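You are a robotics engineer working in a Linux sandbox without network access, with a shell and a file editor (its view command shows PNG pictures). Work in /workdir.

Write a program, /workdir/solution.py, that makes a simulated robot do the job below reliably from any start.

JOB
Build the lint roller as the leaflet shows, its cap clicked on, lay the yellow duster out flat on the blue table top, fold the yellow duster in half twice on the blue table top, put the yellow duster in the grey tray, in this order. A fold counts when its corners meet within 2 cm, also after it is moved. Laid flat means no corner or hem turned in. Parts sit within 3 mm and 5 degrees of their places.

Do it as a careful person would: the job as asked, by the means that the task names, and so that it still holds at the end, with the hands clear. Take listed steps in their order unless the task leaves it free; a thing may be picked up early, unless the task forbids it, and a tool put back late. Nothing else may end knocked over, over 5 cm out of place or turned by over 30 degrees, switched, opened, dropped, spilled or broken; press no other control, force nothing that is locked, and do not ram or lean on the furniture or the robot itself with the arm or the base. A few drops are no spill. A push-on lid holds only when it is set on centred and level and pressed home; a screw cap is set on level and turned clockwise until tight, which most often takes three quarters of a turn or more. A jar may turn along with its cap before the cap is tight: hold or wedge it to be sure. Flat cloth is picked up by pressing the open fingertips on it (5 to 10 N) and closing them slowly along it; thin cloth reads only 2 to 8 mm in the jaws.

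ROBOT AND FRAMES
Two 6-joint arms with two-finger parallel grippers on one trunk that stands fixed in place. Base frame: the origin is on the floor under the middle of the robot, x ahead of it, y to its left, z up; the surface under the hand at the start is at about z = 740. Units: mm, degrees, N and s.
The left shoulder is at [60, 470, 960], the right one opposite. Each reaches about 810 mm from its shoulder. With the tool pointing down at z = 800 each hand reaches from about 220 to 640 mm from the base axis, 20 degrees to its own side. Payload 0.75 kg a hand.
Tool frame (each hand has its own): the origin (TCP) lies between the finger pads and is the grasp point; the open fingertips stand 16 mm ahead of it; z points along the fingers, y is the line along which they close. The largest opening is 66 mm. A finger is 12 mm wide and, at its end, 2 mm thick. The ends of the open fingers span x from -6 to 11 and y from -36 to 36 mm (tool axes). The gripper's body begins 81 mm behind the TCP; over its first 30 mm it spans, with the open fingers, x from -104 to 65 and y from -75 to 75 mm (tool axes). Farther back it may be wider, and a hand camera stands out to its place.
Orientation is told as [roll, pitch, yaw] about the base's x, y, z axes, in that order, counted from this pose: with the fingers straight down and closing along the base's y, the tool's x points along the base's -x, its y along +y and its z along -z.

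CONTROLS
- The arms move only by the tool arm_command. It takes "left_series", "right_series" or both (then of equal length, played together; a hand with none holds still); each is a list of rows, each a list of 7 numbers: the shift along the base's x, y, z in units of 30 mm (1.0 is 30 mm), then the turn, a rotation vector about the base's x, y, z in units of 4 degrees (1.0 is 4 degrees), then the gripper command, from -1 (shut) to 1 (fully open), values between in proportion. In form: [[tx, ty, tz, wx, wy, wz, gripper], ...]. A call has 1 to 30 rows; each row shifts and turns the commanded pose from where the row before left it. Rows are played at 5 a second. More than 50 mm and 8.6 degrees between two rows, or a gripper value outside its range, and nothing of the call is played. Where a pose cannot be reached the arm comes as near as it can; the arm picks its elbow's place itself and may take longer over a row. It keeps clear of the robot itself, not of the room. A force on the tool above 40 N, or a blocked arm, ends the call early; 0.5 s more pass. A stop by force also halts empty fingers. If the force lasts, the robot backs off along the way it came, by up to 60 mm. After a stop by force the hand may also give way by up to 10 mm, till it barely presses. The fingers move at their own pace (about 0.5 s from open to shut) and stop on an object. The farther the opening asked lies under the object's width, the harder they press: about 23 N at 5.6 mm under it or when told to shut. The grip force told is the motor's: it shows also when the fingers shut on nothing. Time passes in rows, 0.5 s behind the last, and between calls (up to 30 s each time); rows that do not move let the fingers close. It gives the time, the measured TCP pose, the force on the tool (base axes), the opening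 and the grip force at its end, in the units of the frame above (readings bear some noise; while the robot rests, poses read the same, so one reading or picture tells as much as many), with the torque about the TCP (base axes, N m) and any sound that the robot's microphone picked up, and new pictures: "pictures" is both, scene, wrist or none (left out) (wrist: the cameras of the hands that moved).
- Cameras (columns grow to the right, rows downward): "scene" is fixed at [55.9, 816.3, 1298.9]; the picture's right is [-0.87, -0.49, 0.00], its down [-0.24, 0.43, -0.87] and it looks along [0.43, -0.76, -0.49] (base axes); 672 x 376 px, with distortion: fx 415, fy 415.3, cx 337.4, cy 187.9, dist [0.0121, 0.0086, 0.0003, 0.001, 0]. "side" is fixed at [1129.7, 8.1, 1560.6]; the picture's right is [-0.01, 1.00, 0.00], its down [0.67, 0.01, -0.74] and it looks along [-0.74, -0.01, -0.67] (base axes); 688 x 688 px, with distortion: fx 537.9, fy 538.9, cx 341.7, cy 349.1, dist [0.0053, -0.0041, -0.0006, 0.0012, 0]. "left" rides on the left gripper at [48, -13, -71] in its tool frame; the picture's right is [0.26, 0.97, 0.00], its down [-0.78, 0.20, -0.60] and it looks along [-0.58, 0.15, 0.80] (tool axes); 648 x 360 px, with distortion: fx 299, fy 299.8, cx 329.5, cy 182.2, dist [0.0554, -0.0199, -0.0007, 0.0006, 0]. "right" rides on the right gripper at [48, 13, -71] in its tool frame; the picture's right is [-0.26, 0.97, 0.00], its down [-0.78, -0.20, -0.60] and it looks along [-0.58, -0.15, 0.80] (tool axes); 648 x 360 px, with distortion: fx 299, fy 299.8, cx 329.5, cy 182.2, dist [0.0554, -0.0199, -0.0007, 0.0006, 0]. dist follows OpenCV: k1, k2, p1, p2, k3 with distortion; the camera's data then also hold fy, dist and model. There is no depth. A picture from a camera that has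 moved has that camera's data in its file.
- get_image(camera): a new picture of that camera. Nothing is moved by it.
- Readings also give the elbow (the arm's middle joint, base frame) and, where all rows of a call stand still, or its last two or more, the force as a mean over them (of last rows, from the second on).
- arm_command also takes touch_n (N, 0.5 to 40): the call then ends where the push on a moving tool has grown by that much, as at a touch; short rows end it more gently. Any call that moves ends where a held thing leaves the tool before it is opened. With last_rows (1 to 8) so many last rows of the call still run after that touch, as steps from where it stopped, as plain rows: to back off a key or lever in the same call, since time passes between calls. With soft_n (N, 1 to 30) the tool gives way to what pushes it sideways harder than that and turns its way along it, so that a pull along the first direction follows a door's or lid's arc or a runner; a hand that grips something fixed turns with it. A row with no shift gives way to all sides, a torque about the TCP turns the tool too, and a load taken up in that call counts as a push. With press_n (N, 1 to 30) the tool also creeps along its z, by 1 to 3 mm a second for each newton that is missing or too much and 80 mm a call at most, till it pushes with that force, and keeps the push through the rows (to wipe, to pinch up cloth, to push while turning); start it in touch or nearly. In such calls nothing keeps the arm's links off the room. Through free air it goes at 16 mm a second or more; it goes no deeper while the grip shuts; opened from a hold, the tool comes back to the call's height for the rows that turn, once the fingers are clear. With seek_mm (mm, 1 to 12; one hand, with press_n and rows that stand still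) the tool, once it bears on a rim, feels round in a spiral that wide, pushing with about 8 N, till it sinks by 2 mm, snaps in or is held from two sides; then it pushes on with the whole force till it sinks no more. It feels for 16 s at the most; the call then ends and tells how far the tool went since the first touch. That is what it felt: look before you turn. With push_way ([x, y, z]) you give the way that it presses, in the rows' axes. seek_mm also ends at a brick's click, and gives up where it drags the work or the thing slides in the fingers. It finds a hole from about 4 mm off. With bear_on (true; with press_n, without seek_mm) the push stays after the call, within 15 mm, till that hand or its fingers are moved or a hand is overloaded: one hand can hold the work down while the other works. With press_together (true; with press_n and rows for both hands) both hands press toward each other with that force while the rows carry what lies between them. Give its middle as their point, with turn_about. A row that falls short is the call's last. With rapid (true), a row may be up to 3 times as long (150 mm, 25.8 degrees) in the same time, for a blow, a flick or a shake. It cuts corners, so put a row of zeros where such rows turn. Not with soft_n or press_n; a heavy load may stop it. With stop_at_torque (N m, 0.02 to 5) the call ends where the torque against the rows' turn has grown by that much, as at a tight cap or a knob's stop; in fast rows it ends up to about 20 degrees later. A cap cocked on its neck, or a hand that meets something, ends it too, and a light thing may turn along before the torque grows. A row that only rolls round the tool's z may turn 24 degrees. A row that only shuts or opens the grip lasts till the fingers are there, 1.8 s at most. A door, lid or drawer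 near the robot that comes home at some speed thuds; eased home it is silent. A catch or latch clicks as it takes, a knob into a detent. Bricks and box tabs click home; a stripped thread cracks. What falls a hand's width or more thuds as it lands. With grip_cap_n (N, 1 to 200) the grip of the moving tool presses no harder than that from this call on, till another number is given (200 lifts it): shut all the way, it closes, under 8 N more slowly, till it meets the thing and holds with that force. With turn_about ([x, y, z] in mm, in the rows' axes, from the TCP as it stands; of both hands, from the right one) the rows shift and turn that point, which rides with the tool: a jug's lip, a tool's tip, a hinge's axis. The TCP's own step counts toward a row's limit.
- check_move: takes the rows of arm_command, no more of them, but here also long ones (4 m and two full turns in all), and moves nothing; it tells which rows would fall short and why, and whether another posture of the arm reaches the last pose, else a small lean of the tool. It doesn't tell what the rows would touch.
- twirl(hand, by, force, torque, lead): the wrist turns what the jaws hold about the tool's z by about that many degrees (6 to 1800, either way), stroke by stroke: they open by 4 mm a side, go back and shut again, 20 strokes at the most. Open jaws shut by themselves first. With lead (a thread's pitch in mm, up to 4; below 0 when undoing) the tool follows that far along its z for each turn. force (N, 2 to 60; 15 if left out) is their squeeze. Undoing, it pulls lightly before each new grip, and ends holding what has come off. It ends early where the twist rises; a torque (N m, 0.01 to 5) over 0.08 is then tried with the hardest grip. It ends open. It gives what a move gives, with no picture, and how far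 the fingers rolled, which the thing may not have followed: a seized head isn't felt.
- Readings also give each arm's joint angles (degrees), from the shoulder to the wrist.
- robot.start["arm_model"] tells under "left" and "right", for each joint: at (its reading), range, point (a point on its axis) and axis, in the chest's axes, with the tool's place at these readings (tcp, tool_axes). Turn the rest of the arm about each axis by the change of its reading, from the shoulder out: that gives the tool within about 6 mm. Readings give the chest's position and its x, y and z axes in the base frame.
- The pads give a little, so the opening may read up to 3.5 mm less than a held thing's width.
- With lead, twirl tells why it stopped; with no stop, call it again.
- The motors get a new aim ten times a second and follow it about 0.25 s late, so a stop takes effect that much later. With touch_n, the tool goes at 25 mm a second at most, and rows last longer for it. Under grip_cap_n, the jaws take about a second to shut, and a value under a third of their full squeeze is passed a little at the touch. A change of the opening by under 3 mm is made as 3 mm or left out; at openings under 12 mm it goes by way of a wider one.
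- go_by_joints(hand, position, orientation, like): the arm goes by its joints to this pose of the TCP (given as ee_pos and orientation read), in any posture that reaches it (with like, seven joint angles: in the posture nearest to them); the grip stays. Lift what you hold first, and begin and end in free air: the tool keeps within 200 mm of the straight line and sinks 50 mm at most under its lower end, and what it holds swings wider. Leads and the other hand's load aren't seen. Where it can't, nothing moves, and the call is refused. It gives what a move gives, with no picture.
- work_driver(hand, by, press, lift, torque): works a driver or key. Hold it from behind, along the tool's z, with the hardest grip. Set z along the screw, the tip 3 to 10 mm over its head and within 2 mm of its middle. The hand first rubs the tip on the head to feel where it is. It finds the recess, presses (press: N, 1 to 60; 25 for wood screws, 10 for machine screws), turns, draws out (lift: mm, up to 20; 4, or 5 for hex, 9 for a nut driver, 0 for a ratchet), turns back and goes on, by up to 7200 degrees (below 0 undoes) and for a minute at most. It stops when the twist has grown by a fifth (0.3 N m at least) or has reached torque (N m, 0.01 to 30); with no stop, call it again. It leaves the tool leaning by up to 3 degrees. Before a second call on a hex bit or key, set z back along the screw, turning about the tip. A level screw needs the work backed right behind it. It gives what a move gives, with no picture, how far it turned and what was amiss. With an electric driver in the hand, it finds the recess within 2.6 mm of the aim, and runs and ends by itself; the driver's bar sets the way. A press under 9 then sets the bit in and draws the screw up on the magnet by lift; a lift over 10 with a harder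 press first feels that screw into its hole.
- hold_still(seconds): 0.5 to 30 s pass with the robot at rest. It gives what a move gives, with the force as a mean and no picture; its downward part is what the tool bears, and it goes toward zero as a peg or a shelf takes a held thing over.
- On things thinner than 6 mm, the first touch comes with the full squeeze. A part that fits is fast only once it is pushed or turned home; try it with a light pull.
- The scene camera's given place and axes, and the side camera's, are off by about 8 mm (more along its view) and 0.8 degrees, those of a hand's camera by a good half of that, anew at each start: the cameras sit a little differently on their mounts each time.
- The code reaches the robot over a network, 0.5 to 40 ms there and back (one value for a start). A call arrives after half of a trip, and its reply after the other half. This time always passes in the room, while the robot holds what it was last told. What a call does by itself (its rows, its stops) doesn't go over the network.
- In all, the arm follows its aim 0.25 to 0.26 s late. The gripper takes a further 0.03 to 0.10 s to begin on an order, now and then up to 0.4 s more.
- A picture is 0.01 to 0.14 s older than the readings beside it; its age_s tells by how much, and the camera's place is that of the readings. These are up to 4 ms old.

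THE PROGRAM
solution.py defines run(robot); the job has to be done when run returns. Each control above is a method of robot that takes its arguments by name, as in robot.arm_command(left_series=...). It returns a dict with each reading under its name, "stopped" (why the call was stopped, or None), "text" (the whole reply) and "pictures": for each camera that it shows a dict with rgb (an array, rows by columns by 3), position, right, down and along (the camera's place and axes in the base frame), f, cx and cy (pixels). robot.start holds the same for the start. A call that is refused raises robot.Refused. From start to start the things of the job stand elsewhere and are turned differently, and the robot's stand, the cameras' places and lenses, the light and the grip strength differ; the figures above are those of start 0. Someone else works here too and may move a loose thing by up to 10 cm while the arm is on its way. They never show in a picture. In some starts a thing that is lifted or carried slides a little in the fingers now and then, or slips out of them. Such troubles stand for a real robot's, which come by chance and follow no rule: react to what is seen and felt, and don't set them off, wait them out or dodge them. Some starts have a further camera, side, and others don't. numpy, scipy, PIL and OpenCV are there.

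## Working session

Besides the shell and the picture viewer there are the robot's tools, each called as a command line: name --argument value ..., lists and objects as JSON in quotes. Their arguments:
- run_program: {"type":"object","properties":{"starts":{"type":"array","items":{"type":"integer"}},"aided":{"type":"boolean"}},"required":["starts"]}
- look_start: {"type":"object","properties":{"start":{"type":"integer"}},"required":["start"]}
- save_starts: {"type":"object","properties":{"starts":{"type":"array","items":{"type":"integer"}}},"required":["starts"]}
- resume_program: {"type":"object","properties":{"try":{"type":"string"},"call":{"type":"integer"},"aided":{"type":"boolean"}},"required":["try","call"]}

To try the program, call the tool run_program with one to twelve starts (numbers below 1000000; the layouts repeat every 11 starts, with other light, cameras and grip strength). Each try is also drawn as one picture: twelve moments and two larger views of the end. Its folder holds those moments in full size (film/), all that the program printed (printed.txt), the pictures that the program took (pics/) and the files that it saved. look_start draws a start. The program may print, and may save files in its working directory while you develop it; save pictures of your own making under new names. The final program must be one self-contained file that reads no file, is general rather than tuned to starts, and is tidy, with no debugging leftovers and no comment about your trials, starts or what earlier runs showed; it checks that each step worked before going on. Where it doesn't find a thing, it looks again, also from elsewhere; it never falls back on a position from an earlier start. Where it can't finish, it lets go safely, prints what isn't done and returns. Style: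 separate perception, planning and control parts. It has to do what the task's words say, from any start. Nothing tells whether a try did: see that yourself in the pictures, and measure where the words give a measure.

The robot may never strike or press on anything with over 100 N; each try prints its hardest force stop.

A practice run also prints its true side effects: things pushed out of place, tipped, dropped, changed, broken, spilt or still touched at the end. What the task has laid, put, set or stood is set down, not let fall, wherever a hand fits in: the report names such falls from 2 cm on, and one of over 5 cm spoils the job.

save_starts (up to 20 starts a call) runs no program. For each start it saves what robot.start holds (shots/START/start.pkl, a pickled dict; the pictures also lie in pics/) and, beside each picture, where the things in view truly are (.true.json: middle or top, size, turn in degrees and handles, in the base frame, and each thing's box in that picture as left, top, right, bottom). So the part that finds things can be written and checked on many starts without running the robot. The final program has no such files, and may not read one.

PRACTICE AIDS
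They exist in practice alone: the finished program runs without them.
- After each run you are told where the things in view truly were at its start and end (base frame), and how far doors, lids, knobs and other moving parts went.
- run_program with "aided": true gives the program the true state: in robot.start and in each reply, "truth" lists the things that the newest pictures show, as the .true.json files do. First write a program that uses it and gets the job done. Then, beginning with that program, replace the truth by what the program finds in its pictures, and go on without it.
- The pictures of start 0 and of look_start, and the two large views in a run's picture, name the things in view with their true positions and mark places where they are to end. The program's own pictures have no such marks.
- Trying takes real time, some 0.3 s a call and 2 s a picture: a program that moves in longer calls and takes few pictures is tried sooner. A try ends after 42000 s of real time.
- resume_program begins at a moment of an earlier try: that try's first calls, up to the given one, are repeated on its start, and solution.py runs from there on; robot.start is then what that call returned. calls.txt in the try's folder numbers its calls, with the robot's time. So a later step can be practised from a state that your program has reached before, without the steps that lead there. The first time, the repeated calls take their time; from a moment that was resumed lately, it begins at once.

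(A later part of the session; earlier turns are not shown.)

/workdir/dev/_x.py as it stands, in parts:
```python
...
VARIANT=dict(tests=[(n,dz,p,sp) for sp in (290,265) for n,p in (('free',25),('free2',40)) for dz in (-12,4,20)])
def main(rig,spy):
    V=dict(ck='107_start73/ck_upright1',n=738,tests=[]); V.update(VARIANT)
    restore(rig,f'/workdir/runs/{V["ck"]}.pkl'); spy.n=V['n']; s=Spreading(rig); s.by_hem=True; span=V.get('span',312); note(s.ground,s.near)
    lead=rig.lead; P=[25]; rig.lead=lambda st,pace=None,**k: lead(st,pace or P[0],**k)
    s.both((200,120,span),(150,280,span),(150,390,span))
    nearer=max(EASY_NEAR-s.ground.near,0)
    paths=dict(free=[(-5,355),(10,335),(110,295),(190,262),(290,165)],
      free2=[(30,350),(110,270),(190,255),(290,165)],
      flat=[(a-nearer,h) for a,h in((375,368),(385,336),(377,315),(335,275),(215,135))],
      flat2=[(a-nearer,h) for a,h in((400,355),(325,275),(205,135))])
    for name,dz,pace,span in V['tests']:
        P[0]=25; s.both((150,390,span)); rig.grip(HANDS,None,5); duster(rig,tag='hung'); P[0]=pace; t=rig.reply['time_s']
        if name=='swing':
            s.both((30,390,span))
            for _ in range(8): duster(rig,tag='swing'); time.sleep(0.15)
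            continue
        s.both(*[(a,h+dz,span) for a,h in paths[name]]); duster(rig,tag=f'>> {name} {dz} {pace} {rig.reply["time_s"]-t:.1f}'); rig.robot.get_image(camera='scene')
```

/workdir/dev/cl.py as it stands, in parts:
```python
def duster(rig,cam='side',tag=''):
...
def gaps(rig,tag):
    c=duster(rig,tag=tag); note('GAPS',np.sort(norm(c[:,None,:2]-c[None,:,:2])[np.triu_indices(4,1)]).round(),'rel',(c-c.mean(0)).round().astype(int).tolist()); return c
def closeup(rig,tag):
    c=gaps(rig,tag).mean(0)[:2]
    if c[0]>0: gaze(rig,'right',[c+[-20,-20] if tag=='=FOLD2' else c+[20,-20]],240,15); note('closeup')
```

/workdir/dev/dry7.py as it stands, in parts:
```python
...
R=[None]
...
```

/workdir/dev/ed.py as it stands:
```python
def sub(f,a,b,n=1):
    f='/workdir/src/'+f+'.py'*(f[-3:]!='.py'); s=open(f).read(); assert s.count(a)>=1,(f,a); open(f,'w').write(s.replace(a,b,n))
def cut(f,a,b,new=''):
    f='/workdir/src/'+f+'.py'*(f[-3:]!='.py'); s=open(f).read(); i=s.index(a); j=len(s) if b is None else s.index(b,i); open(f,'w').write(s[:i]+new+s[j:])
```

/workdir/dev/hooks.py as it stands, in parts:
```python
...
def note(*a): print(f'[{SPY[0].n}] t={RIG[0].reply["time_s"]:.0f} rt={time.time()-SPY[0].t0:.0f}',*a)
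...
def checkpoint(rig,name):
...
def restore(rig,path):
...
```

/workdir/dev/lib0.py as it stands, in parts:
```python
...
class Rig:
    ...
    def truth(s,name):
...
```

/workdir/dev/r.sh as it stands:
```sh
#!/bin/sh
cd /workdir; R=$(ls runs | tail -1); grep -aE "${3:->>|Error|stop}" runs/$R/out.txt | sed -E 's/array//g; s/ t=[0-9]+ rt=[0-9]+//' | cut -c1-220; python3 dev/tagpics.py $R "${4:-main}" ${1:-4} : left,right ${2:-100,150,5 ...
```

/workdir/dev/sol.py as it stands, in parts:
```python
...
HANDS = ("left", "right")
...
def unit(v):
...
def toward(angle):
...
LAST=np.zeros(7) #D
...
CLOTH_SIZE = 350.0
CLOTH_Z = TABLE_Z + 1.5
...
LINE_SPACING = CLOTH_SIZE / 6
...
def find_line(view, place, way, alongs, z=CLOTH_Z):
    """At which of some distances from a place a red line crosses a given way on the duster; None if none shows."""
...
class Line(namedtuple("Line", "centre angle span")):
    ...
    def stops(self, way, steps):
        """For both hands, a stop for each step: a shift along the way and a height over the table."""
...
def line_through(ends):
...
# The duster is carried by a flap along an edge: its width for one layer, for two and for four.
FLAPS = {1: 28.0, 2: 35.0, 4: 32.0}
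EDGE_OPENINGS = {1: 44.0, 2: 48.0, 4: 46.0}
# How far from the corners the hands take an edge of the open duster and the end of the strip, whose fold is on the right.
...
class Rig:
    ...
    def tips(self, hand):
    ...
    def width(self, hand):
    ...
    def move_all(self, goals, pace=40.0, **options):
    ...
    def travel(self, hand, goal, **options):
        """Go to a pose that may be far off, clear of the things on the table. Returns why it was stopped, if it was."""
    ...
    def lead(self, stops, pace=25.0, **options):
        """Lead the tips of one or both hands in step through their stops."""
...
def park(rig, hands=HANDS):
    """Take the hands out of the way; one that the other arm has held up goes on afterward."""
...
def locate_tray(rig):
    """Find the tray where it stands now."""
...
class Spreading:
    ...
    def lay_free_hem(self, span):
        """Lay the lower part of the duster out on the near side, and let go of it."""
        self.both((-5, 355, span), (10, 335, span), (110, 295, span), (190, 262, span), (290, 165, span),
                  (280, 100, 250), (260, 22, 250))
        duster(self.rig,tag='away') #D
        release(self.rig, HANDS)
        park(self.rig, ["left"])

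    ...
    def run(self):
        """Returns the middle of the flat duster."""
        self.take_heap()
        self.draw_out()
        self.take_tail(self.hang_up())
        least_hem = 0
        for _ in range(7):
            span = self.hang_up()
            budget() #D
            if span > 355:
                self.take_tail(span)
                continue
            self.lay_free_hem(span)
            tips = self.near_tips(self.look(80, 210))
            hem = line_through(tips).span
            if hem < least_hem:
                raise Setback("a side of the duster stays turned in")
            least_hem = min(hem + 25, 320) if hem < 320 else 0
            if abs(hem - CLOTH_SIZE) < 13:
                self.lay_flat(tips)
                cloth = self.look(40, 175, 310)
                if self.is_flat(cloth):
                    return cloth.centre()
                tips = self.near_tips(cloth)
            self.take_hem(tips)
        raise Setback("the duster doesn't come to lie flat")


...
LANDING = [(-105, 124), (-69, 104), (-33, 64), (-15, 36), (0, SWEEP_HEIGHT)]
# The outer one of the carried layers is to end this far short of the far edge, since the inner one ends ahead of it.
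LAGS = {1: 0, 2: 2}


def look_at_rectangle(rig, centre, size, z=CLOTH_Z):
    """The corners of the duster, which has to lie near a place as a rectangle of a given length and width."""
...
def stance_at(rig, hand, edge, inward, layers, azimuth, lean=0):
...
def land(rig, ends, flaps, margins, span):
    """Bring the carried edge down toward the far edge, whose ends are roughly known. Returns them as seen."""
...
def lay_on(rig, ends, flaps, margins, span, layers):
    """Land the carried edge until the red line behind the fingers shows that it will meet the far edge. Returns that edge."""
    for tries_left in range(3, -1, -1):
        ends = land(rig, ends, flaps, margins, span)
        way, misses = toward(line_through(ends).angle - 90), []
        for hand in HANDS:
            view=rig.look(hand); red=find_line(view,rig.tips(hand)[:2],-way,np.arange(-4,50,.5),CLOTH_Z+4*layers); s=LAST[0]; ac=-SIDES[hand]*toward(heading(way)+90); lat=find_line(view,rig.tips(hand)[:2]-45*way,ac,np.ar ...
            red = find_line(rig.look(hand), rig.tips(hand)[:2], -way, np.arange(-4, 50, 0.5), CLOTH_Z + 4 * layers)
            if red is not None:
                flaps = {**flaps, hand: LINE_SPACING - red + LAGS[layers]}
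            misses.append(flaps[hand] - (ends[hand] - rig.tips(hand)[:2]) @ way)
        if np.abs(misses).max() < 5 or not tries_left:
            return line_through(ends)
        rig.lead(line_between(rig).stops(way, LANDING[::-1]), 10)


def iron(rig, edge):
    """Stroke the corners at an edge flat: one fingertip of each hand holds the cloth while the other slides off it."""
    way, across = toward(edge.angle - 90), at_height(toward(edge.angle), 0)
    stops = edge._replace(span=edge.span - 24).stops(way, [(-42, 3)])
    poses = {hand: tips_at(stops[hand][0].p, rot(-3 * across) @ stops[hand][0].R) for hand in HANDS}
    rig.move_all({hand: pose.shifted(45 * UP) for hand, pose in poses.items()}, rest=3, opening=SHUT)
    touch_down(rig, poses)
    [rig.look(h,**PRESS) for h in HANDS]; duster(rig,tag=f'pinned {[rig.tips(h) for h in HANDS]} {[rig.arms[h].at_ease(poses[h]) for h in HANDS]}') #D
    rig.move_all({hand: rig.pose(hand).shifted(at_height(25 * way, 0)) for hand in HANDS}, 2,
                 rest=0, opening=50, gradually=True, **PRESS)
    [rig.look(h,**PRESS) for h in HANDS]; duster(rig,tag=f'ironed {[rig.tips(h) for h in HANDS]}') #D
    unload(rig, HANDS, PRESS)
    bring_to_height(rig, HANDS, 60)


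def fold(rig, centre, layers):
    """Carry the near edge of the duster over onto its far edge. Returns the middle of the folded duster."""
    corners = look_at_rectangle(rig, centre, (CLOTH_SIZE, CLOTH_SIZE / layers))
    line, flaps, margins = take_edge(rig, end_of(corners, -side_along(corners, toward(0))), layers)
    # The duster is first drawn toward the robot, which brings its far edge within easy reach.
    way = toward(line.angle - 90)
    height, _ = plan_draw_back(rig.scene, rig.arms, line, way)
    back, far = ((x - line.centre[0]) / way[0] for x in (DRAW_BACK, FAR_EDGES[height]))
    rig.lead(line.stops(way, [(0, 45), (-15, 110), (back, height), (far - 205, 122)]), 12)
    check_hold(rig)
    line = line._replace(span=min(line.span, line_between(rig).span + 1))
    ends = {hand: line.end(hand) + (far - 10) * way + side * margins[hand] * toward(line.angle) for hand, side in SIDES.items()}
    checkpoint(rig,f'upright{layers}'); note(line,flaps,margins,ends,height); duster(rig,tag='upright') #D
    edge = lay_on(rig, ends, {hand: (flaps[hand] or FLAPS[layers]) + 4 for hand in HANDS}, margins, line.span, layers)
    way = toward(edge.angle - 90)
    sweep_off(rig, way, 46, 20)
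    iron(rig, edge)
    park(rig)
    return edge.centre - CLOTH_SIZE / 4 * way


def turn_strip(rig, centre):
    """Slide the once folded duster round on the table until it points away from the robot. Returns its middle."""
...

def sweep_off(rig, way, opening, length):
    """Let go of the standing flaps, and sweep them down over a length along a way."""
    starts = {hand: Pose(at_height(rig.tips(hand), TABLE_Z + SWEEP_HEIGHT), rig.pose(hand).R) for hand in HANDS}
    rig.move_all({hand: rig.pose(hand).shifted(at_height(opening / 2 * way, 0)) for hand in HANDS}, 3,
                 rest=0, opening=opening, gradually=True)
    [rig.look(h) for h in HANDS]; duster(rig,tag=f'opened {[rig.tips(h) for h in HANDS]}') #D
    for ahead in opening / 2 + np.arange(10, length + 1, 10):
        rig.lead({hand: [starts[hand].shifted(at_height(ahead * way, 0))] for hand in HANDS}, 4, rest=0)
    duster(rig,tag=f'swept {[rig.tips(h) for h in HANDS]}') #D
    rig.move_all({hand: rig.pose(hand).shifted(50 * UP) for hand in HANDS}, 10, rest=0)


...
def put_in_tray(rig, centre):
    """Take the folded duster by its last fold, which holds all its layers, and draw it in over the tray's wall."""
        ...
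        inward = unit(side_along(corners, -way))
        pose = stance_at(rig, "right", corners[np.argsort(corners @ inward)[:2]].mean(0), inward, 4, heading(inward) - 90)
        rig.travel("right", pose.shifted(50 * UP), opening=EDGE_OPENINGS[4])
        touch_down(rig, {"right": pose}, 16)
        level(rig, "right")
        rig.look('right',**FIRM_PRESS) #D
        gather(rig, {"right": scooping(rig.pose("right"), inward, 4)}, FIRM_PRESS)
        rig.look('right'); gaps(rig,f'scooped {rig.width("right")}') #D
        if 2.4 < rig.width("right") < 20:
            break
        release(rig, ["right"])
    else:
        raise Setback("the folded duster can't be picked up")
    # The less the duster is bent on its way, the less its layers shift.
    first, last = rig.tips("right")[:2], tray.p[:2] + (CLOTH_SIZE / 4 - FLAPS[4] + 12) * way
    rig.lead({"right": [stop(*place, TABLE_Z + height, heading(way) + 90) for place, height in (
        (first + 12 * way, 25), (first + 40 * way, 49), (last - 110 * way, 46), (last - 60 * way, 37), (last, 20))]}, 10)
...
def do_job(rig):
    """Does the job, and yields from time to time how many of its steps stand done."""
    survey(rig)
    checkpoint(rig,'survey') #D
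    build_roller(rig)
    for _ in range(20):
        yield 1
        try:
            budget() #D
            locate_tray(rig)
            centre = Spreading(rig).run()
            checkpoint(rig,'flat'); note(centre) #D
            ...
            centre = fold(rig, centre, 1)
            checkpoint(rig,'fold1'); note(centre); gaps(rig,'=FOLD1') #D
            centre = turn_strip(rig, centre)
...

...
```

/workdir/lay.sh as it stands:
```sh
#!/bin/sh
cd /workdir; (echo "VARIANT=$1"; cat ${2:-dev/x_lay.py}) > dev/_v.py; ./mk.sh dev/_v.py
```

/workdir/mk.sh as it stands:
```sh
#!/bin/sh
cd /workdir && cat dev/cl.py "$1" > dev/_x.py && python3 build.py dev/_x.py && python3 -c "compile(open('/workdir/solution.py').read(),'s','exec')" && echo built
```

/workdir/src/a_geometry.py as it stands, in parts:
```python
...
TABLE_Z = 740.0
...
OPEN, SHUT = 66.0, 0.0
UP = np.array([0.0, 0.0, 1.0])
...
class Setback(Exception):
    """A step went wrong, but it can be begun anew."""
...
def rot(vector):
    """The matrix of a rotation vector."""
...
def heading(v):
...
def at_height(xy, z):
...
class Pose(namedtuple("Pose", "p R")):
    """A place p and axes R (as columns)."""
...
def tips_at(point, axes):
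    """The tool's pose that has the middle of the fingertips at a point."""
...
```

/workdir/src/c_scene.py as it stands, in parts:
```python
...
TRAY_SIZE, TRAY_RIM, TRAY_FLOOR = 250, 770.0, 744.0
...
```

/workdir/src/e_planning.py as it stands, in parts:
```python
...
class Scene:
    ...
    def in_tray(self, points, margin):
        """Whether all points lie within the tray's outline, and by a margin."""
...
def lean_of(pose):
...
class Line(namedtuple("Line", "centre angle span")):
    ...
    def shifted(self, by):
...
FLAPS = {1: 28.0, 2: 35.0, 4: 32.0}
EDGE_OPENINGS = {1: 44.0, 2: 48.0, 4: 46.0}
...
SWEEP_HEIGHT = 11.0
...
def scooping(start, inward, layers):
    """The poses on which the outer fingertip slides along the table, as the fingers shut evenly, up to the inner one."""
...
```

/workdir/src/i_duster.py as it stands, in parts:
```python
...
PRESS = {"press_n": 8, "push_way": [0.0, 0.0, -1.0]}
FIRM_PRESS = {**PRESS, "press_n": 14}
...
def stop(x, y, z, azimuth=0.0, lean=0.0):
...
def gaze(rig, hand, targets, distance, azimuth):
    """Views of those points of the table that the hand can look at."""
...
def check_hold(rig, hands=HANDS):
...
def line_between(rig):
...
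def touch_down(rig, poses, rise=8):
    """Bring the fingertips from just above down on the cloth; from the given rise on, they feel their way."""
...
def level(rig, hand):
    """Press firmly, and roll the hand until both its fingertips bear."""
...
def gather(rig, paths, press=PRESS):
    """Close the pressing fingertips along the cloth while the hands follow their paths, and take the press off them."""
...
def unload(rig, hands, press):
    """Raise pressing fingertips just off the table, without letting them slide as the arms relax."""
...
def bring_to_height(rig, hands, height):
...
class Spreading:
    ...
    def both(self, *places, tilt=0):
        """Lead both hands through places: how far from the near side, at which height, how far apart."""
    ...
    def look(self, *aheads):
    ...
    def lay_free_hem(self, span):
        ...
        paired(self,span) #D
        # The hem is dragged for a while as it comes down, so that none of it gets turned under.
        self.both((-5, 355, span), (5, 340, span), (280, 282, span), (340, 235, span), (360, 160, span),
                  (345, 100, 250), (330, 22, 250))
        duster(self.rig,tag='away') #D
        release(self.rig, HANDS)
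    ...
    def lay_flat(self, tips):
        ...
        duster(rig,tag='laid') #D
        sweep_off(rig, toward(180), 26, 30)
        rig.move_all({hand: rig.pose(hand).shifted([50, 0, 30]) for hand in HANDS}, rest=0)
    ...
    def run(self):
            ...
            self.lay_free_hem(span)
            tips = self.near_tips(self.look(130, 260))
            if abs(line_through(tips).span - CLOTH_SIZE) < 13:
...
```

```bash
cd /workdir && python3 - <<'E'
import sys; sys.path.insert(0,'dev')
from ed import *
sub('i_duster','''        # The hem is dragged for a while as it comes down, so that none of it gets turned under.
        self.both((-5, 355, span), (5, 340, span), (280, 282, span), (340, 235, span), (360, 160, span),
                  (345, 100, 250), (330, 22, 250))
''','''        self.both((-5, 355, span), (10, 335, span), (110, 295, span), (190, 262, span), (290, 165, span),
                  (280, 100, 250), (260, 22, 250))
''')
sub('i_duster','self.look(130, 260)','self.look(80, 210)')
sub('e_planning','4: 32.0}','4: 44.0}')
sub('e_planning','4: 46.0}','4: 58.0}')
sub('j_folding','''def iron(rig, edge):
    """Stroke the corners at an edge flat: one fingertip of each hand holds the cloth while the other slides off it."""''','''def iron(rig, edge, inset):
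    """Stroke an edge flat near its ends: one fingertip of each hand holds the cloth while the other slides off it."""''')
sub('j_folding','edge.span - 24)','edge.span - 2 * inset)')
sub('j_folding','''    iron(rig, edge)
''','''    gaps(rig,'=SWEPT'); iron(rig,edge,12); gaps(rig,'=IRON12') #D
    for inset in (30, 12):
        iron(rig, edge, inset)
        gaps(rig,f'=IRON{inset}') #D
''')
cut('j_folding','    for tries_left in range(3, -1, -1):','            misses.append','''    expected = {hand: LINE_SPACING - flaps[hand] + np.arange(-19, 19.1, 0.5) for hand in HANDS}
    for tries_left in range(3, -1, -1):
        ends = land(rig, ends, flaps, margins, span)
        way, misses = toward(line_through(ends).angle - 90), []
        for hand in HANDS:
            red = find_line(rig.look(hand), rig.tips(hand)[:2], -way, expected[hand], CLOTH_Z + 4 * layers)
            note('  =RED',hand,red,LAST[0],'flap',round(flaps[hand],1),'miss',None if red is None else round(LINE_SPACING-red-(ends[hand]-rig.tips(hand)[:2])@way,1),'lat') #D
            if red is not None:
                flaps = {**flaps, hand: LINE_SPACING - red + LAGS[layers]}
''')
sub('j_folding','''        if 2.4 < rig.width("right") < 20:''','''        # A thin grip holds only the outer layer, and would draw it off the others.
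        if 5.5 < rig.width("right") < 20:''')
sub('j_folding',"note(centre); gaps(rig,'=FOLD1')","note(centre); closeup(rig,'=FOLD1')")
s=open('dev/cl.py').read()
s=s[:s.index('def closeup')]+'''def closeup(rig,tag):
    c=gaps(rig,tag); mid=np.array(SPY[0].truth['duster']['centre'][:2]) if 'duster' in SPY[0].truth else None
    if c[0,0]>0:
        for g in [c] if tag!='=FOLD1' else [c[np.argsort(c[:,1])[k:k+2]] for k in (2,0)]:
            p=g[g[:,2].argmin(),:2]; gaze(rig,'right',[p+40*unit(mid-p)-15*toward(15)],230,15)
        note('closeup')
def paired(s,span):
    if s.azimuths!=s.BY_HEM: return
    s.both((-5,355,span),(5,340,span),(280,282,span),(340,235,span),(350,190,span)); duster(s.rig,tag='dragged'); s.rig.robot.get_image(camera='scene')
    s.both((250,300,span),(150,390,span))
'''
open('dev/cl.py','w').write(s)
open('dev/x_r5.py','w').write('''def main(rig,spy):
    V=dict(ck='107_start73/ck_upright1',n=738,layers=1,span=314.6,flaps=(24.8,26.8),margins=(12.9,18.5),ends=((474.7,22.6),(477.3,-331.9))); V.update(VARIANT); globals().update({k:v for k,v in V.items() if k.isupper()})
    restore(rig,f'/workdir/runs/{V["ck"]}.pkl'); spy.n=V['n']
    ends={h:np.array(o,float) for h,o in zip(HANDS,V['ends'])}; way=toward(line_through(ends).angle-90)
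    if rig.tips('left')[2]<780: rig.lead(line_between(rig).stops(way, LANDING[::-1]), 10)
    edge=lay_on(rig,ends,{h:f+4 for h,f in zip(HANDS,V['flaps'])},dict(zip(HANDS,V['margins'])),V['span'],V['layers'])
    sweep_off(rig,way,46,20); gaps(rig,'=SWEPT')
    for inset in (30,12): iron(rig,edge,inset); gaps(rig,f'=IRON{inset}')
    park(rig); closeup(rig,'=FOLD1')
    centre=turn_strip(rig,edge.centre-87*way); centre=fold(rig,centre,2); checkpoint(rig,'fold2'); closeup(rig,'=FOLD2'); put_in_tray(rig,centre)
''')
E
./lay.sh "dict()" dev/x_r5.py
```

```text
built
```

resume_program --try "107_start73" --call 738 --aided true

```text
start 73: the program ran to its end; ended at 1419 s after 322 calls; force stops 0; side effects: none; picture: runs/118_start73/film.png
truly, at the start (base frame, mm): roller drum middle [394.0, 209.0, 784.0], turned 146.0 degrees; bearing ring middle [357.0, 27.0, 746.0], turned -159.0 degrees; fresh lint roll middle [316.0, 329.0, 790.0], turned -138.0 degrees; roller cover middle [491.0, 236.0, 802.0], turned -123.0 degrees; roller end cap middle [293.0, 104.0, 749.0], turned -70.0 degrees; yellow duster middle [516.0, -216.0, 761.0], its own corners [[553.0, -104.0, 762.0], [509.0, -210.0, 741.0], [432.0, -316.0, 741.0], [584.0, -200.0, 750.0]], 18% lying open; blue table top top [560.0, -145.0, 740.0], turned -90.0 degrees; tray top [390.0, -490.0, 744.0], turned -90.0 degrees; lint roller handle middle [490.0, 125.0, 849.0], turned -90.0 degrees; leaflet middle [684.0, 126.0, 873.0], turned -88.0 degrees
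truly, at the end (base frame, mm): roller cover middle [489.0, 125.0, 903.0], turned -97.0 degrees; yellow duster middle [385.0, -470.0, 749.0], its own corners [[300.0, -393.0, 758.0], [302.0, -391.0, 756.0], [300.0, -372.0, 745.0], [300.0, -405.0, 761.0]], 26% lying open; blue table top top [560.0, -145.0, 740.0], turned -90.0 degrees; tray top [390.0, -490.0, 744.0], turned -90.0 degrees; grey tray middle [390.0, -490.0, 755.0], turned -90.0 degrees
```

```bash
cd /workdir && R=$(ls runs | tail -1); grep -aE "=SWEPT|=IRON|=FOLD|=END|=RED|=FLAP|GAPS.*rel|scooped|gathered|RECT|Error|stop" runs/$R/out.txt | sed -E 's/array//g; s/ t=[0-9]+ rt=[0-9]+//' | cut -c1-170; tail -1 runs/$R/out.txt | cut -c1-100; python3 dev/tagpics.py $R 'closeup/gaze|put_in_tray/look$' 3 : right
```

```text
[753]   =RED left 12.533333333333335 0.047 flap 28.8 miss 17.8 lat
[754]   =RED right 22.533333333333335 0.156 flap 30.8 miss 7.3 lat
[769]   =RED left None -0.0 flap 45.8 miss None lat
[770]   =RED right 22.033333333333335 0.15 flap 35.8 miss 1.3 lat
[779] =SWEPT [[487, 14, 743], [476, -318, 754], [484, -328, 744], [489, 22, 741]] open 0.5 top 756.0 
[779] GAPS [  8.  13. 332. 340. 342. 350.] rel [[3, 166, -2], [-8, -166, 8], [0, -176, -2], [5, 174, -4]]
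[802] =IRON30 [[472, 21, 741], [460, -317, 754], [467, -328, 744], [465, 28, 741]] open 0.5 top 756.0 
[802] GAPS [ 10.  13. 338. 345. 349. 356.] rel [[6, 170, -4], [-6, -168, 9], [1, -179, -1], [-1, 177, -4]]
[822] =IRON12 [[463, 24, 742], [470, -321, 753], [471, -325, 743], [454, 30, 741]] open 0.5 top 756.0 
[822] GAPS [  4.  11. 345. 349. 351. 355.] rel [[-2, 172, -3], [6, -173, 8], [6, -177, -2], [-10, 178, -4]]
[825] =FOLD1 [[463, 24, 742], [470, -321, 753], [471, -325, 743], [454, 30, 741]] open 0.5 top 756.0 
[825] GAPS [  4.  11. 345. 349. 351. 355.] rel [[-2, 172, -3], [6, -173, 8], [6, -177, -2], [-10, 178, -4]]
[836] RECT (350.0, 175.0) sides [173.3 360.3 173.7 357.7] faults [41.5  4.3] [[463, 24, 742], [470, -321, 753], [471, -325, 743], [454, 30, 741]] open 0.5 top 756.0 
[860] RECT (350.0, 175.0) sides [358.6 175.2 355.4 174.3] faults [5.9 3.3] [[227, 28, 741], [567, 15, 753], [571, 16, 743], [221, 22, 741]] open 0.5 top 756.0 
[882]   gathered [6.7] [([ 312.4, -122.5,  742.4])]
[889]   =FLAP right [34.8 26.3] seen 30 0.138 w 5.1 h 8 moved [19.  3.] rel []
[902]   gathered [10.4] [([310.7, -14.9, 743.9])]
[909]   =FLAP left [33.9 35.8] seen 23 0.121 w 10.4 h 6 moved [18.  5.] rel [[-10.0, -31.0, 9.0], [-12.0, -22.0, 1.0]]
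[925]   =RED left 37.5 0.098 flap 26.8 miss -6.8 lat
[926]   =RED right 25.0 0.137 flap 33.8 miss 2.0 lat
[935] =SWEPT [[424, -7, 757], [425, -6, 753], [430, -2, 742], [412, -10, 761]] open 0.26 top 765.0 
[935] GAPS [ 1.  6.  8. 12. 14. 20.] rel [[1, -1, 4], [2, 0, 0], [7, 4, -11], [-11, -4, 8]]
[955] =IRON12 [[430, -9, 753], [428, -6, 751], [431, -4, 742], [424, -13, 756]] open 0.26 top 763.0 
[955] GAPS [ 4.  4.  5.  7.  8. 11.] rel [[2, -1, 2], [0, 2, 0], [3, 4, -8], [-4, -5, 6]]
[974] =IRON30 [[432, -10, 752], [429, -7, 751], [432, -5, 741], [427, -14, 754]] open 0.26 top 763.0 
[974] GAPS [ 4.  4.  5.  6.  7. 10.] rel [[2, -1, 2], [-1, 2, 2], [2, 4, -8], [-3, -5, 4]]
[995] =IRON12 [[432, -14, 751], [430, -11, 750], [432, -10, 741], [427, -18, 754]] open 0.26 top 763.0 
[995] GAPS [2. 4. 4. 6. 8. 9.] rel [[2, -1, 2], [0, 2, 1], [2, 3, -8], [-3, -5, 5]]
[998] =FOLD2 [[432, -14, 751], [430, -11, 750], [432, -10, 741], [427, -18, 754]] open 0.26 top 763.0 
[998] GAPS [2. 4. 4. 6. 8. 9.] rel [[2, -1, 2], [0, 2, 1], [2, 3, -8], [-3, -5, 5]]
[1011] RECT (175.0, 175.0) sides [174.1 168.8 177.5 175.2] faults [3.5 3. ] [[432, -14, 751], [430, -11, 750], [432, -10, 741], [427, -18, 754]] open 0.26 top 763.0 
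[1024] GAPS [3. 4. 4. 6. 6. 9.] rel [[1, 2, 2], [-1, 0, 2], [-3, 2, -8], [4, -4, 4]]
[1029] RECT (175.0, 175.0) sides [174.6 171.7 171.7 176.2] faults [2.7 2.5] [[310, -115, 752], [308, -117, 751], [306, -114, 741], [313, -120, 754]] open 0.26 top 761.0 
[1041]   gathered [13.3] [([ 390.6, -250.8,  742.6])]
[1047] scooped 10.8 [[310, -99, 752], [308, -100, 751], [307, -97, 742], [311, -112, 757]] open 0.24 top 775.0 
[1047] GAPS [ 2.  3.  4. 12. 13. 16.] rel [[1, 3, 2], [-1, 2, 0], [-2, 5, -8], [2, -10, 6]]
[1050] GAPS [ 2. 13. 14. 19. 20. 33.] rel [[0, -2, 3], [2, -1, 1], [-1, 18, -10], [0, -15, 6]]
[1057] RECT (175.0, 175.0) sides [171.7 170.6 172.6 184.2] faults [3.4 2.8] [[300, -393, 758], [302, -391, 756], [300, -372, 745], [300, -405, 761]] open 0.26 top 768.0 
[1058] =END [[300, -393, 758], [302, -391, 756], [300, -372, 745], [300, -405, 761]] open 0.26 top 768.0 
[1058] GAPS [ 3. 12. 14. 19. 21. 33.] rel [[0, -3, 3], [2, -1, 1], [0, 18, -10], [0, -15, 6]]
[1060] t=1419 rt=1333 closeup
['73:827r', '73:829r', '73:1000r', '73:1060r']
```

View /workdir/view/m.png

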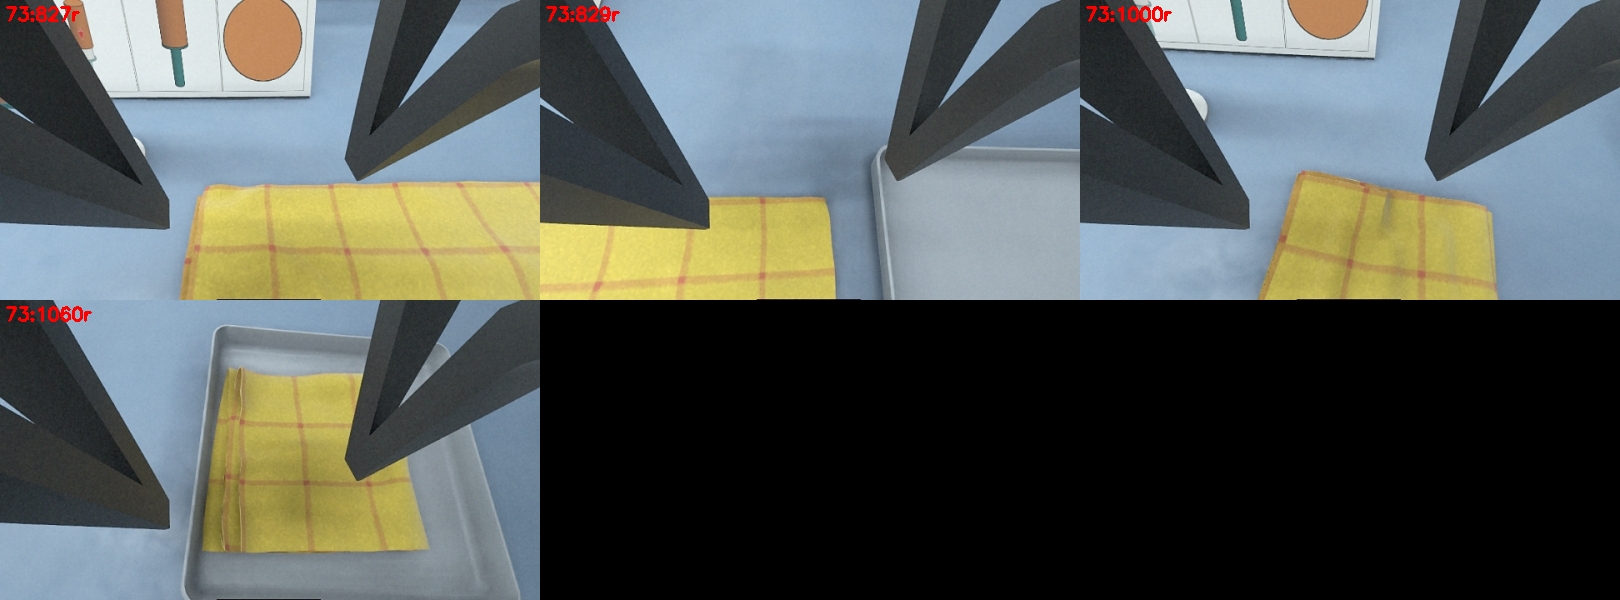

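```bash
cd /workdir && cp -r src src_bak_118 && grep -n "TRAY_" src/c_scene.py src/a_geometry.py src/e_planning.py | head; grep -a "checkpoint fold2" runs/118_start73/out.txt; sed -n '995,1000p' runs/118_start73/calls.txt | cut -c1-150; python3 - <<'E'
import sys; sys.path.insert(0,'dev')
from ed import *
cut('j_folding','def iron(','def fold(','''def iron(rig, stops, way):
    """Stroke the cloth flat along a way: one fingertip of each hand holds it while the other slides off its edge."""
    tilt = rot(-3 * at_height(toward(heading(way) + 90), 0))
    poses = {hand: tips_at(place.p, tilt @ place.R) for hand, place in stops.items()}
    rig.move_all({hand: pose.shifted(45 * UP) for hand, pose in poses.items()}, rest=3, opening=SHUT)
    touch_down(rig, poses)
    rig.move_all({hand: rig.pose(hand).shifted(at_height(25 * way, 0)) for hand in stops}, 2,
                 rest=0, opening=50, gradually=True, **PRESS)
    note(f'  ironed {[rig.tips(h) for h in stops]}') #D
    unload(rig, stops, PRESS)
    bring_to_height(rig, stops, 60)
    gaps(rig,'=IRON') #D


''')
cut('j_folding',"    sweep_off(rig, way, 46, 20)","    park(rig)\n",'''    sweep_off(rig, HANDS, way, 46, 20)
    gaps(rig,'=SWEPT') #D
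    for inset in (12, 30, 12):
        stops = edge._replace(span=edge.span - 2 * inset).stops(way, [(-42, 3)])
        iron(rig, {hand: stops[hand][0] for hand in HANDS}, way)
''')
cut('j_folding','def sweep_off(','# ====','''def sweep_off(rig, hands, way, opening, length, floor=TABLE_Z):
    """Let go of the standing flaps, and sweep them down over a length along a way."""
    starts = {hand: Pose(at_height(rig.tips(hand), floor + SWEEP_HEIGHT), rig.pose(hand).R) for hand in hands}
    rig.move_all({hand: rig.pose(hand).shifted(at_height(opening / 2 * way, 0)) for hand in hands}, 3,
                 rest=0, opening=opening, gradually=True)
    for ahead in opening / 2 + np.arange(10, length + 1, 10):
        rig.lead({hand: [starts[hand].shifted(at_height(ahead * way, 0))] for hand in hands}, 4, rest=0)
    rig.move_all({hand: rig.pose(hand).shifted(50 * UP) for hand in hands}, 10, rest=0)


def put_in_tray(rig, centre):
    """Take the folded duster by its four corners, so that they can't shift, and lay it in the tray."""
    locate_tray(rig)
    corners = look_at_rectangle(rig, centre, (CLOTH_SIZE / 2,) * 2, CLOTH_Z + 6)
    stack = corners[(corners @ toward(45)).argmax()]
    inward = unit(corners.mean(0) - stack)
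    pose = stance_at(rig, "right", stack, inward, 4, heading(inward) + 90)
    rig.travel("right", pose.shifted(50 * UP), opening=EDGE_OPENINGS[4])
    touch_down(rig, {"right": pose}, 16)
    level(rig, "right")
    rig.look('right',**FIRM_PRESS); gaps(rig,f'pressed {rig.tips("right")} {lean_of(pose)}') #D
    gather(rig, {"right": scooping(rig.pose("right"), inward, 4)}, FIRM_PRESS)
    rig.look('right'); gaps(rig,f'scooped {rig.width("right")} {rig.tips("right")}') #D
    check_hold(rig, ["right"])
    tray, first = rig.scene.tray, rig.tips("right")[:2]
    way = toward(heading(tray.R[:, 0]) + 45)
    last = tray.p[:2] + (CLOTH_SIZE / 8 ** 0.5 - FLAPS[4]) * way
    rig.lead({"right": [stop(*first + back * inward, TABLE_Z + height, heading(inward) + 90) for back, height in LAYING[::-1]]}, 14)
    rig.look('right'); gaps(rig,f'lifted {rig.width("right")} {rig.tips("right")}') #D
    for part in (LAYING[:1],LAYING[1:3]): rig.lead({"right": [stop(*last - back * way, TRAY_FLOOR + height, heading(way) - 90) for back, height in part]}, 12); rig.look('right'); gaps(rig,f'over {rig.width("right")} {rig.tips("right")}') #D
    rig.lead({"right": [stop(*last - back * way, TRAY_FLOOR + height, heading(way) - 90) for back, height in LAYING[3:]]}, 12)
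    check_hold(rig, ["right"])
    rig.look('right'); gaps(rig,f'in {rig.tips("right")}') #D
    sweep_off(rig, ["right"], way, 30, 30, TRAY_FLOOR + 3)
    rig.look('right'); gaps(rig,'=SWEPT') #D
    for _ in range(2):
        iron(rig, {"right": stop(*last + 5 * way, TRAY_FLOOR + 5, heading(way) - 90)}, way)
    corners = look_at_rectangle(rig, tray.p[:2], (CLOTH_SIZE / 2,) * 2, TRAY_FLOOR + 8)
    note('INTRAY',corners-tray.p[:2]); closeup(rig,'=END') #D
    if not rig.scene.in_tray(corners, 0):
        raise Setback("the duster doesn't lie within the tray")


''')
sub('j_folding','''LAGS = {1: 0, 2: 2}
''','''LAGS = {1: 0, 2: 2}
# The way on which the corners of the folded duster are lifted and laid down: how far short of their place, and how high.
LAYING = [(195, 260), (195, 215), (165, 198), (100, 172), (55, 135), (20, 82), (5, 40), (0, 15)]
''')
open('dev/x_t2.py','w').write('''def main(rig,spy):
    V=dict(ck='118_start73/ck_fold2',centre=(340,-90),flap=44,open=58); V.update(VARIANT); globals().update({k:v for k,v in V.items() if k.isupper()})
    restore(rig,f'/workdir/runs/{V["ck"]}.pkl'); FLAPS[4]=V['flap']; EDGE_OPENINGS[4]=V['open']
    globals()['locate_tray']=lambda rig:None
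    put_in_tray(rig,np.array(V['centre']))
''')
open('dev/t.sh','w').write('''cd /workdir; R=$(ls runs | tail -1); grep -aE -A1 "=SWEPT|=IRON|=END|pressed|scooped|lifted|over |] .* in |INTRAY|gathered|RECT|Error|stop|SHORT" runs/$R/out.txt | grep -v '^--' | sed -E 's/array//g; s/ t=[0-9]+ rt=[0-9]+//' | cut -c1-150; python3 dev/tagpics.py $R "${1:-closeup/gaze|put_in_tray/look|put_in_tray/gaps}" 4 : right,side,scene >/dev/null; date
''')
E
./lay.sh "dict()" dev/x_t2.py; cat dev/dry7.py | head -40
```

```text
src/c_scene.py:10:TRAY_SIZE, TRAY_RIM, TRAY_FLOOR = 250, 770.0, 744.0
src/c_scene.py:97:    half = TRAY_SIZE / 2
src/c_scene.py:98:    return find_patch(views, "grey", (150, -750), (750, -50), TRAY_RIM,
src/e_planning.py:72:            distances.append(np.maximum(np.maximum(np.abs(x), np.abs(y)) - TRAY_SIZE / 2, z))
src/e_planning.py:77:        local = self.tray.to_local([at_height(point, TRAY_RIM) for point in points])
src/e_planning.py:78:        return np.abs(local).max() < TRAY_SIZE / 2 - margin
src/e_planning.py:348:    first = scene.tray.p[1] + (TRAY_SIZE + CLOTH_SIZE) / 2
[997] t=1328 rt=1026 checkpoint fold2
995 1318.1 s get_image
996 1324.1 s arm_command
997 1328.2 s arm_command
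998 1328.2 s get_image
999 1332.0 s arm_command
1000 1332.7 s arm_command
built
from lay import *
import sys,inspect,traceback
from copy import copy
sol.note=lambda *a:(print('    height',a[2]) if a and isinstance(a[0],Line) else None); sol.duster=lambda *a,**k:np.zeros((4,3)); sol.closeup=sol.gaps=lambda *a:None; sol.checkpoint=lambda *a:None; sol.LAST=[0]
class Dry(Rig):
    def __init__(s,L):
        s.scene,s.arms=scene_of(L); s.p=dict(PARKED); s.openings=dict.fromkeys(HANDS,OPEN); s.held=dict.fromkeys(HANDS); s.w={}
    def pose(s,h): return s.p[h]
    def width(s,h): return max(s.openings[h],3)
    def torque(s,h): return np.zeros(3)
    def force(s,h): return np.zeros(3)
    def look(s,h,**k): return None
    def play(s,paths,rest=1,opening=None,gradually=False,**o):
        tag='/'.join(f.function for f in inspect.stack(0)[1:6][::-1] if f.function not in('<module>','move_all','move','lead','grip','settle','one'))
        for h in paths:
            if opening is not None: s.openings[h]=opening
        for i in range(max(map(len,paths.values()))):
            for h,p in paths.items():
                if i<len(p): s.p[h]=p[i]
            s.scene.arms={h:s.arms[h].capsules(s.p[h]) for h in HANDS}; bare=copy(s.scene); bare.arms={}
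            for h,p in paths.items():
                if i>=len(p): continue
                pts=hand_points(s.arms[h],s.width(h))[::2]; t=tuple(int(x) for x in s.tips(h))
                skip=['tray'] if s.scene.in_tray([s.tips(h)],20) else []
                for k,v,lim in (('room',bare.room(s.arms[h],p[i],pts,skip),8),('arms',s.scene.room(s.arms[h],p[i],pts,skip),-12),('lee',s.arms[h].leeway(p[i]),1.5)):
                    if v<lim: s.w[tag,h,k]=min(s.w.get((tag,h,k),(999,)),(round(v),t,round(lean_of(p[i]))))
    def flush(s,tag):
        for k,v in s.w.items(): print('   ',tag,*k,v)
        s.w={}
sol.see_corner=lambda rig,hand,guess,ways,**o:guess
sol.find_line=lambda *a:None
sol.see_far_edge=lambda rig,line,ends:ends
sol.locate_tray=lambda rig:None
def rect(c,a,b,ang=0): return np.array([c+s*a/2*toward(ang)+t*b/2*toward(ang+90) for s,t in((-1,-1),(1,-1),(1,1),(-1,1))])
R=[None]
def lar(rig,centre,size,z=0):
    for ahead in ((-130,0,130) if size[0]>200 else (-70,70)):
        pose=plan_gaze(rig.scene,rig.arms['right'],centre+[ahead,0],400,15)
        if pose is None: print('    no gaze',centre+[ahead,0])
        else: rig.travel('right',pose,opening=OPEN)
```

```bash
cd /workdir && python3 - <<'E'
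import sys; sys.path.insert(0,'dev')
from ed import *
sub('i_duster','sweep_off(rig, toward(180)','sweep_off(rig, HANDS, toward(180)')
E
./lay.sh "dict()" dev/x_t2.py; grep -a " tray " runs/118_start73/out.txt
```

```text
built
[1006] t=1342 rt=1040 tray [ 390. -490.  770.] 0
```

resume_program --try "118_start73" --call 997 --aided true

```text
start 73: the program ran to its end; ended at 1428 s after 76 calls; force stops 0; side effects: none; picture: runs/119_start73/film.png
truly, at the start (base frame, mm): roller drum middle [394.0, 209.0, 784.0], turned 146.0 degrees; bearing ring middle [357.0, 27.0, 746.0], turned -159.0 degrees; fresh lint roll middle [316.0, 329.0, 790.0], turned -138.0 degrees; roller cover middle [491.0, 236.0, 802.0], turned -123.0 degrees; roller end cap middle [293.0, 104.0, 749.0], turned -70.0 degrees; yellow duster middle [516.0, -216.0, 761.0], its own corners [[553.0, -104.0, 762.0], [509.0, -210.0, 741.0], [432.0, -316.0, 741.0], [584.0, -200.0, 750.0]], 18% lying open; blue table top top [560.0, -145.0, 740.0], turned -90.0 degrees; tray top [390.0, -490.0, 744.0], turned -90.0 degrees; lint roller handle middle [490.0, 125.0, 849.0], turned -90.0 degrees; leaflet middle [684.0, 126.0, 873.0], turned -88.0 degrees
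truly, at the end (base frame, mm): roller cover middle [489.0, 125.0, 903.0], turned -97.0 degrees; yellow duster middle [406.0, -481.0, 754.0], its own corners [[485.0, -404.0, 756.0], [481.0, -402.0, 754.0], [475.0, -400.0, 745.0], [482.0, -407.0, 758.0]], 22% lying open; tray top [390.0, -490.0, 744.0], turned -90.0 degrees; grey tray middle [390.0, -490.0, 755.0], turned -90.0 degrees
```

```bash
cd /workdir && sh dev/t.sh
```

```text
[1002] RECT (175.0, 175.0) sides [173.5 169.2 177.3 174.8] faults [3.3 2.7] [[432, -14, 751], [430, -11, 750], [432, -10, 741], [427, -18, 754]] open 
[1002] GAPS [2. 4. 4. 6. 8. 9.]
[1016] pressed [427.7 -18.9 743.8] 6.285796471696938 [[435, -12, 753], [432, -8, 751], [435, -6, 742], [429, -16, 757]] open 0.26 top 761.0 
[1016] GAPS [ 4.  5.  6.  7.  9. 12.] rel [[2, -2, 2], [-1, 2, 0], [2, 4, -9], [-4, -6, 6]]
[1018]   gathered [4.4] [([400.3, -38.9, 744.3])]
[1024] scooped 4.2 [399.5 -39.6 745.3] [[404, -37, 772], [395, -27, 761], [397, -34, 748], [403, -39, 771]] open 0.24 top 772.0 
[1024] GAPS [ 2.  7.  8.  8. 13. 14.] rel [[4, -3, 9], [-5, 7, -2], [-3, 0, -15], [3, -5, 8]]
[1027] lifted 4.2 [ 242.  -149.9  999.2] [[241, -149, 1027], [235, -138, 1015], [240, -145, 1003], [240, -151, 1026]] open 0.11 top 1027.0 
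[1027] GAPS [ 2.  4.  6.  9. 13. 14.] rel [[2, -3, 9], [-4, 8, -3], [1, 1, -15], [1, -5, 8]]
[1031] over 4.2 [ 303.9 -567.3 1007.7] [[306, -568, 1036], [298, -558, 1024], [304, -563, 1012], [306, -570, 1034]] open 0.11 top 1036.0 
[1031] GAPS [ 2.  5.  7.  8. 13. 14.] rel [[2, -3, 10], [-6, 7, -2], [0, 2, -14], [2, -5, 8]]
[1034] over 4.2 [ 328.2 -551.7  942.1] [[330, -551, 970], [323, -541, 958], [328, -546, 946], [330, -553, 969]] open 0.12 top 970.0 
[1034] GAPS [ 2.  5.  7.  7. 12. 14.] rel [[2, -3, 9], [-5, 7, -3], [0, 2, -15], [2, -5, 8]]
[1037] in [ 444.1 -436.2  759.7] [[445, -434, 787], [438, -424, 775], [443, -430, 763], [445, -436, 786]] open 0.2 top 787.0 
[1037] GAPS [ 2.  4.  6.  8. 12. 14.] rel [[2, -3, 9], [-5, 7, -3], [0, 1, -15], [2, -5, 8]]
[1044] =SWEPT [[481, -404, 759], [473, -401, 756], [470, -403, 745], [478, -409, 765]] open 0.22 top 784.0 
[1044] GAPS [ 4.  6.  9.  9. 10. 11.] rel [[6, 0, 3], [-2, 3, 0], [-6, 1, -11], [2, -5, 9]]
[1056] =IRON [[482, -402, 756], [478, -400, 754], [472, -400, 745], [480, -406, 759]] open 0.21 top 782.0 
[1056] GAPS [ 4.  4.  6.  6. 10. 10.] rel [[4, 0, 2], [0, 2, 0], [-6, 2, -8], [2, -4, 6]]
[1068] =IRON [[485, -404, 756], [481, -402, 754], [475, -400, 745], [482, -407, 758]] open 0.22 top 782.0 
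[1068] GAPS [ 4.  4.  5.  6. 10. 11.] rel [[4, -1, 3], [0, 1, 1], [-6, 3, -8], [1, -4, 5]]
[1073] RECT (175.0, 175.0) sides [175.7 142.8 155.1 181.7] faults [18.4 16.1] [[485, -404, 756], [481, -402, 754], [475, -400, 745], [482, -407, 758]]
[1073] GAPS [ 4.  4.  5.  6. 10. 11.]
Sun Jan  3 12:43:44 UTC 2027
```

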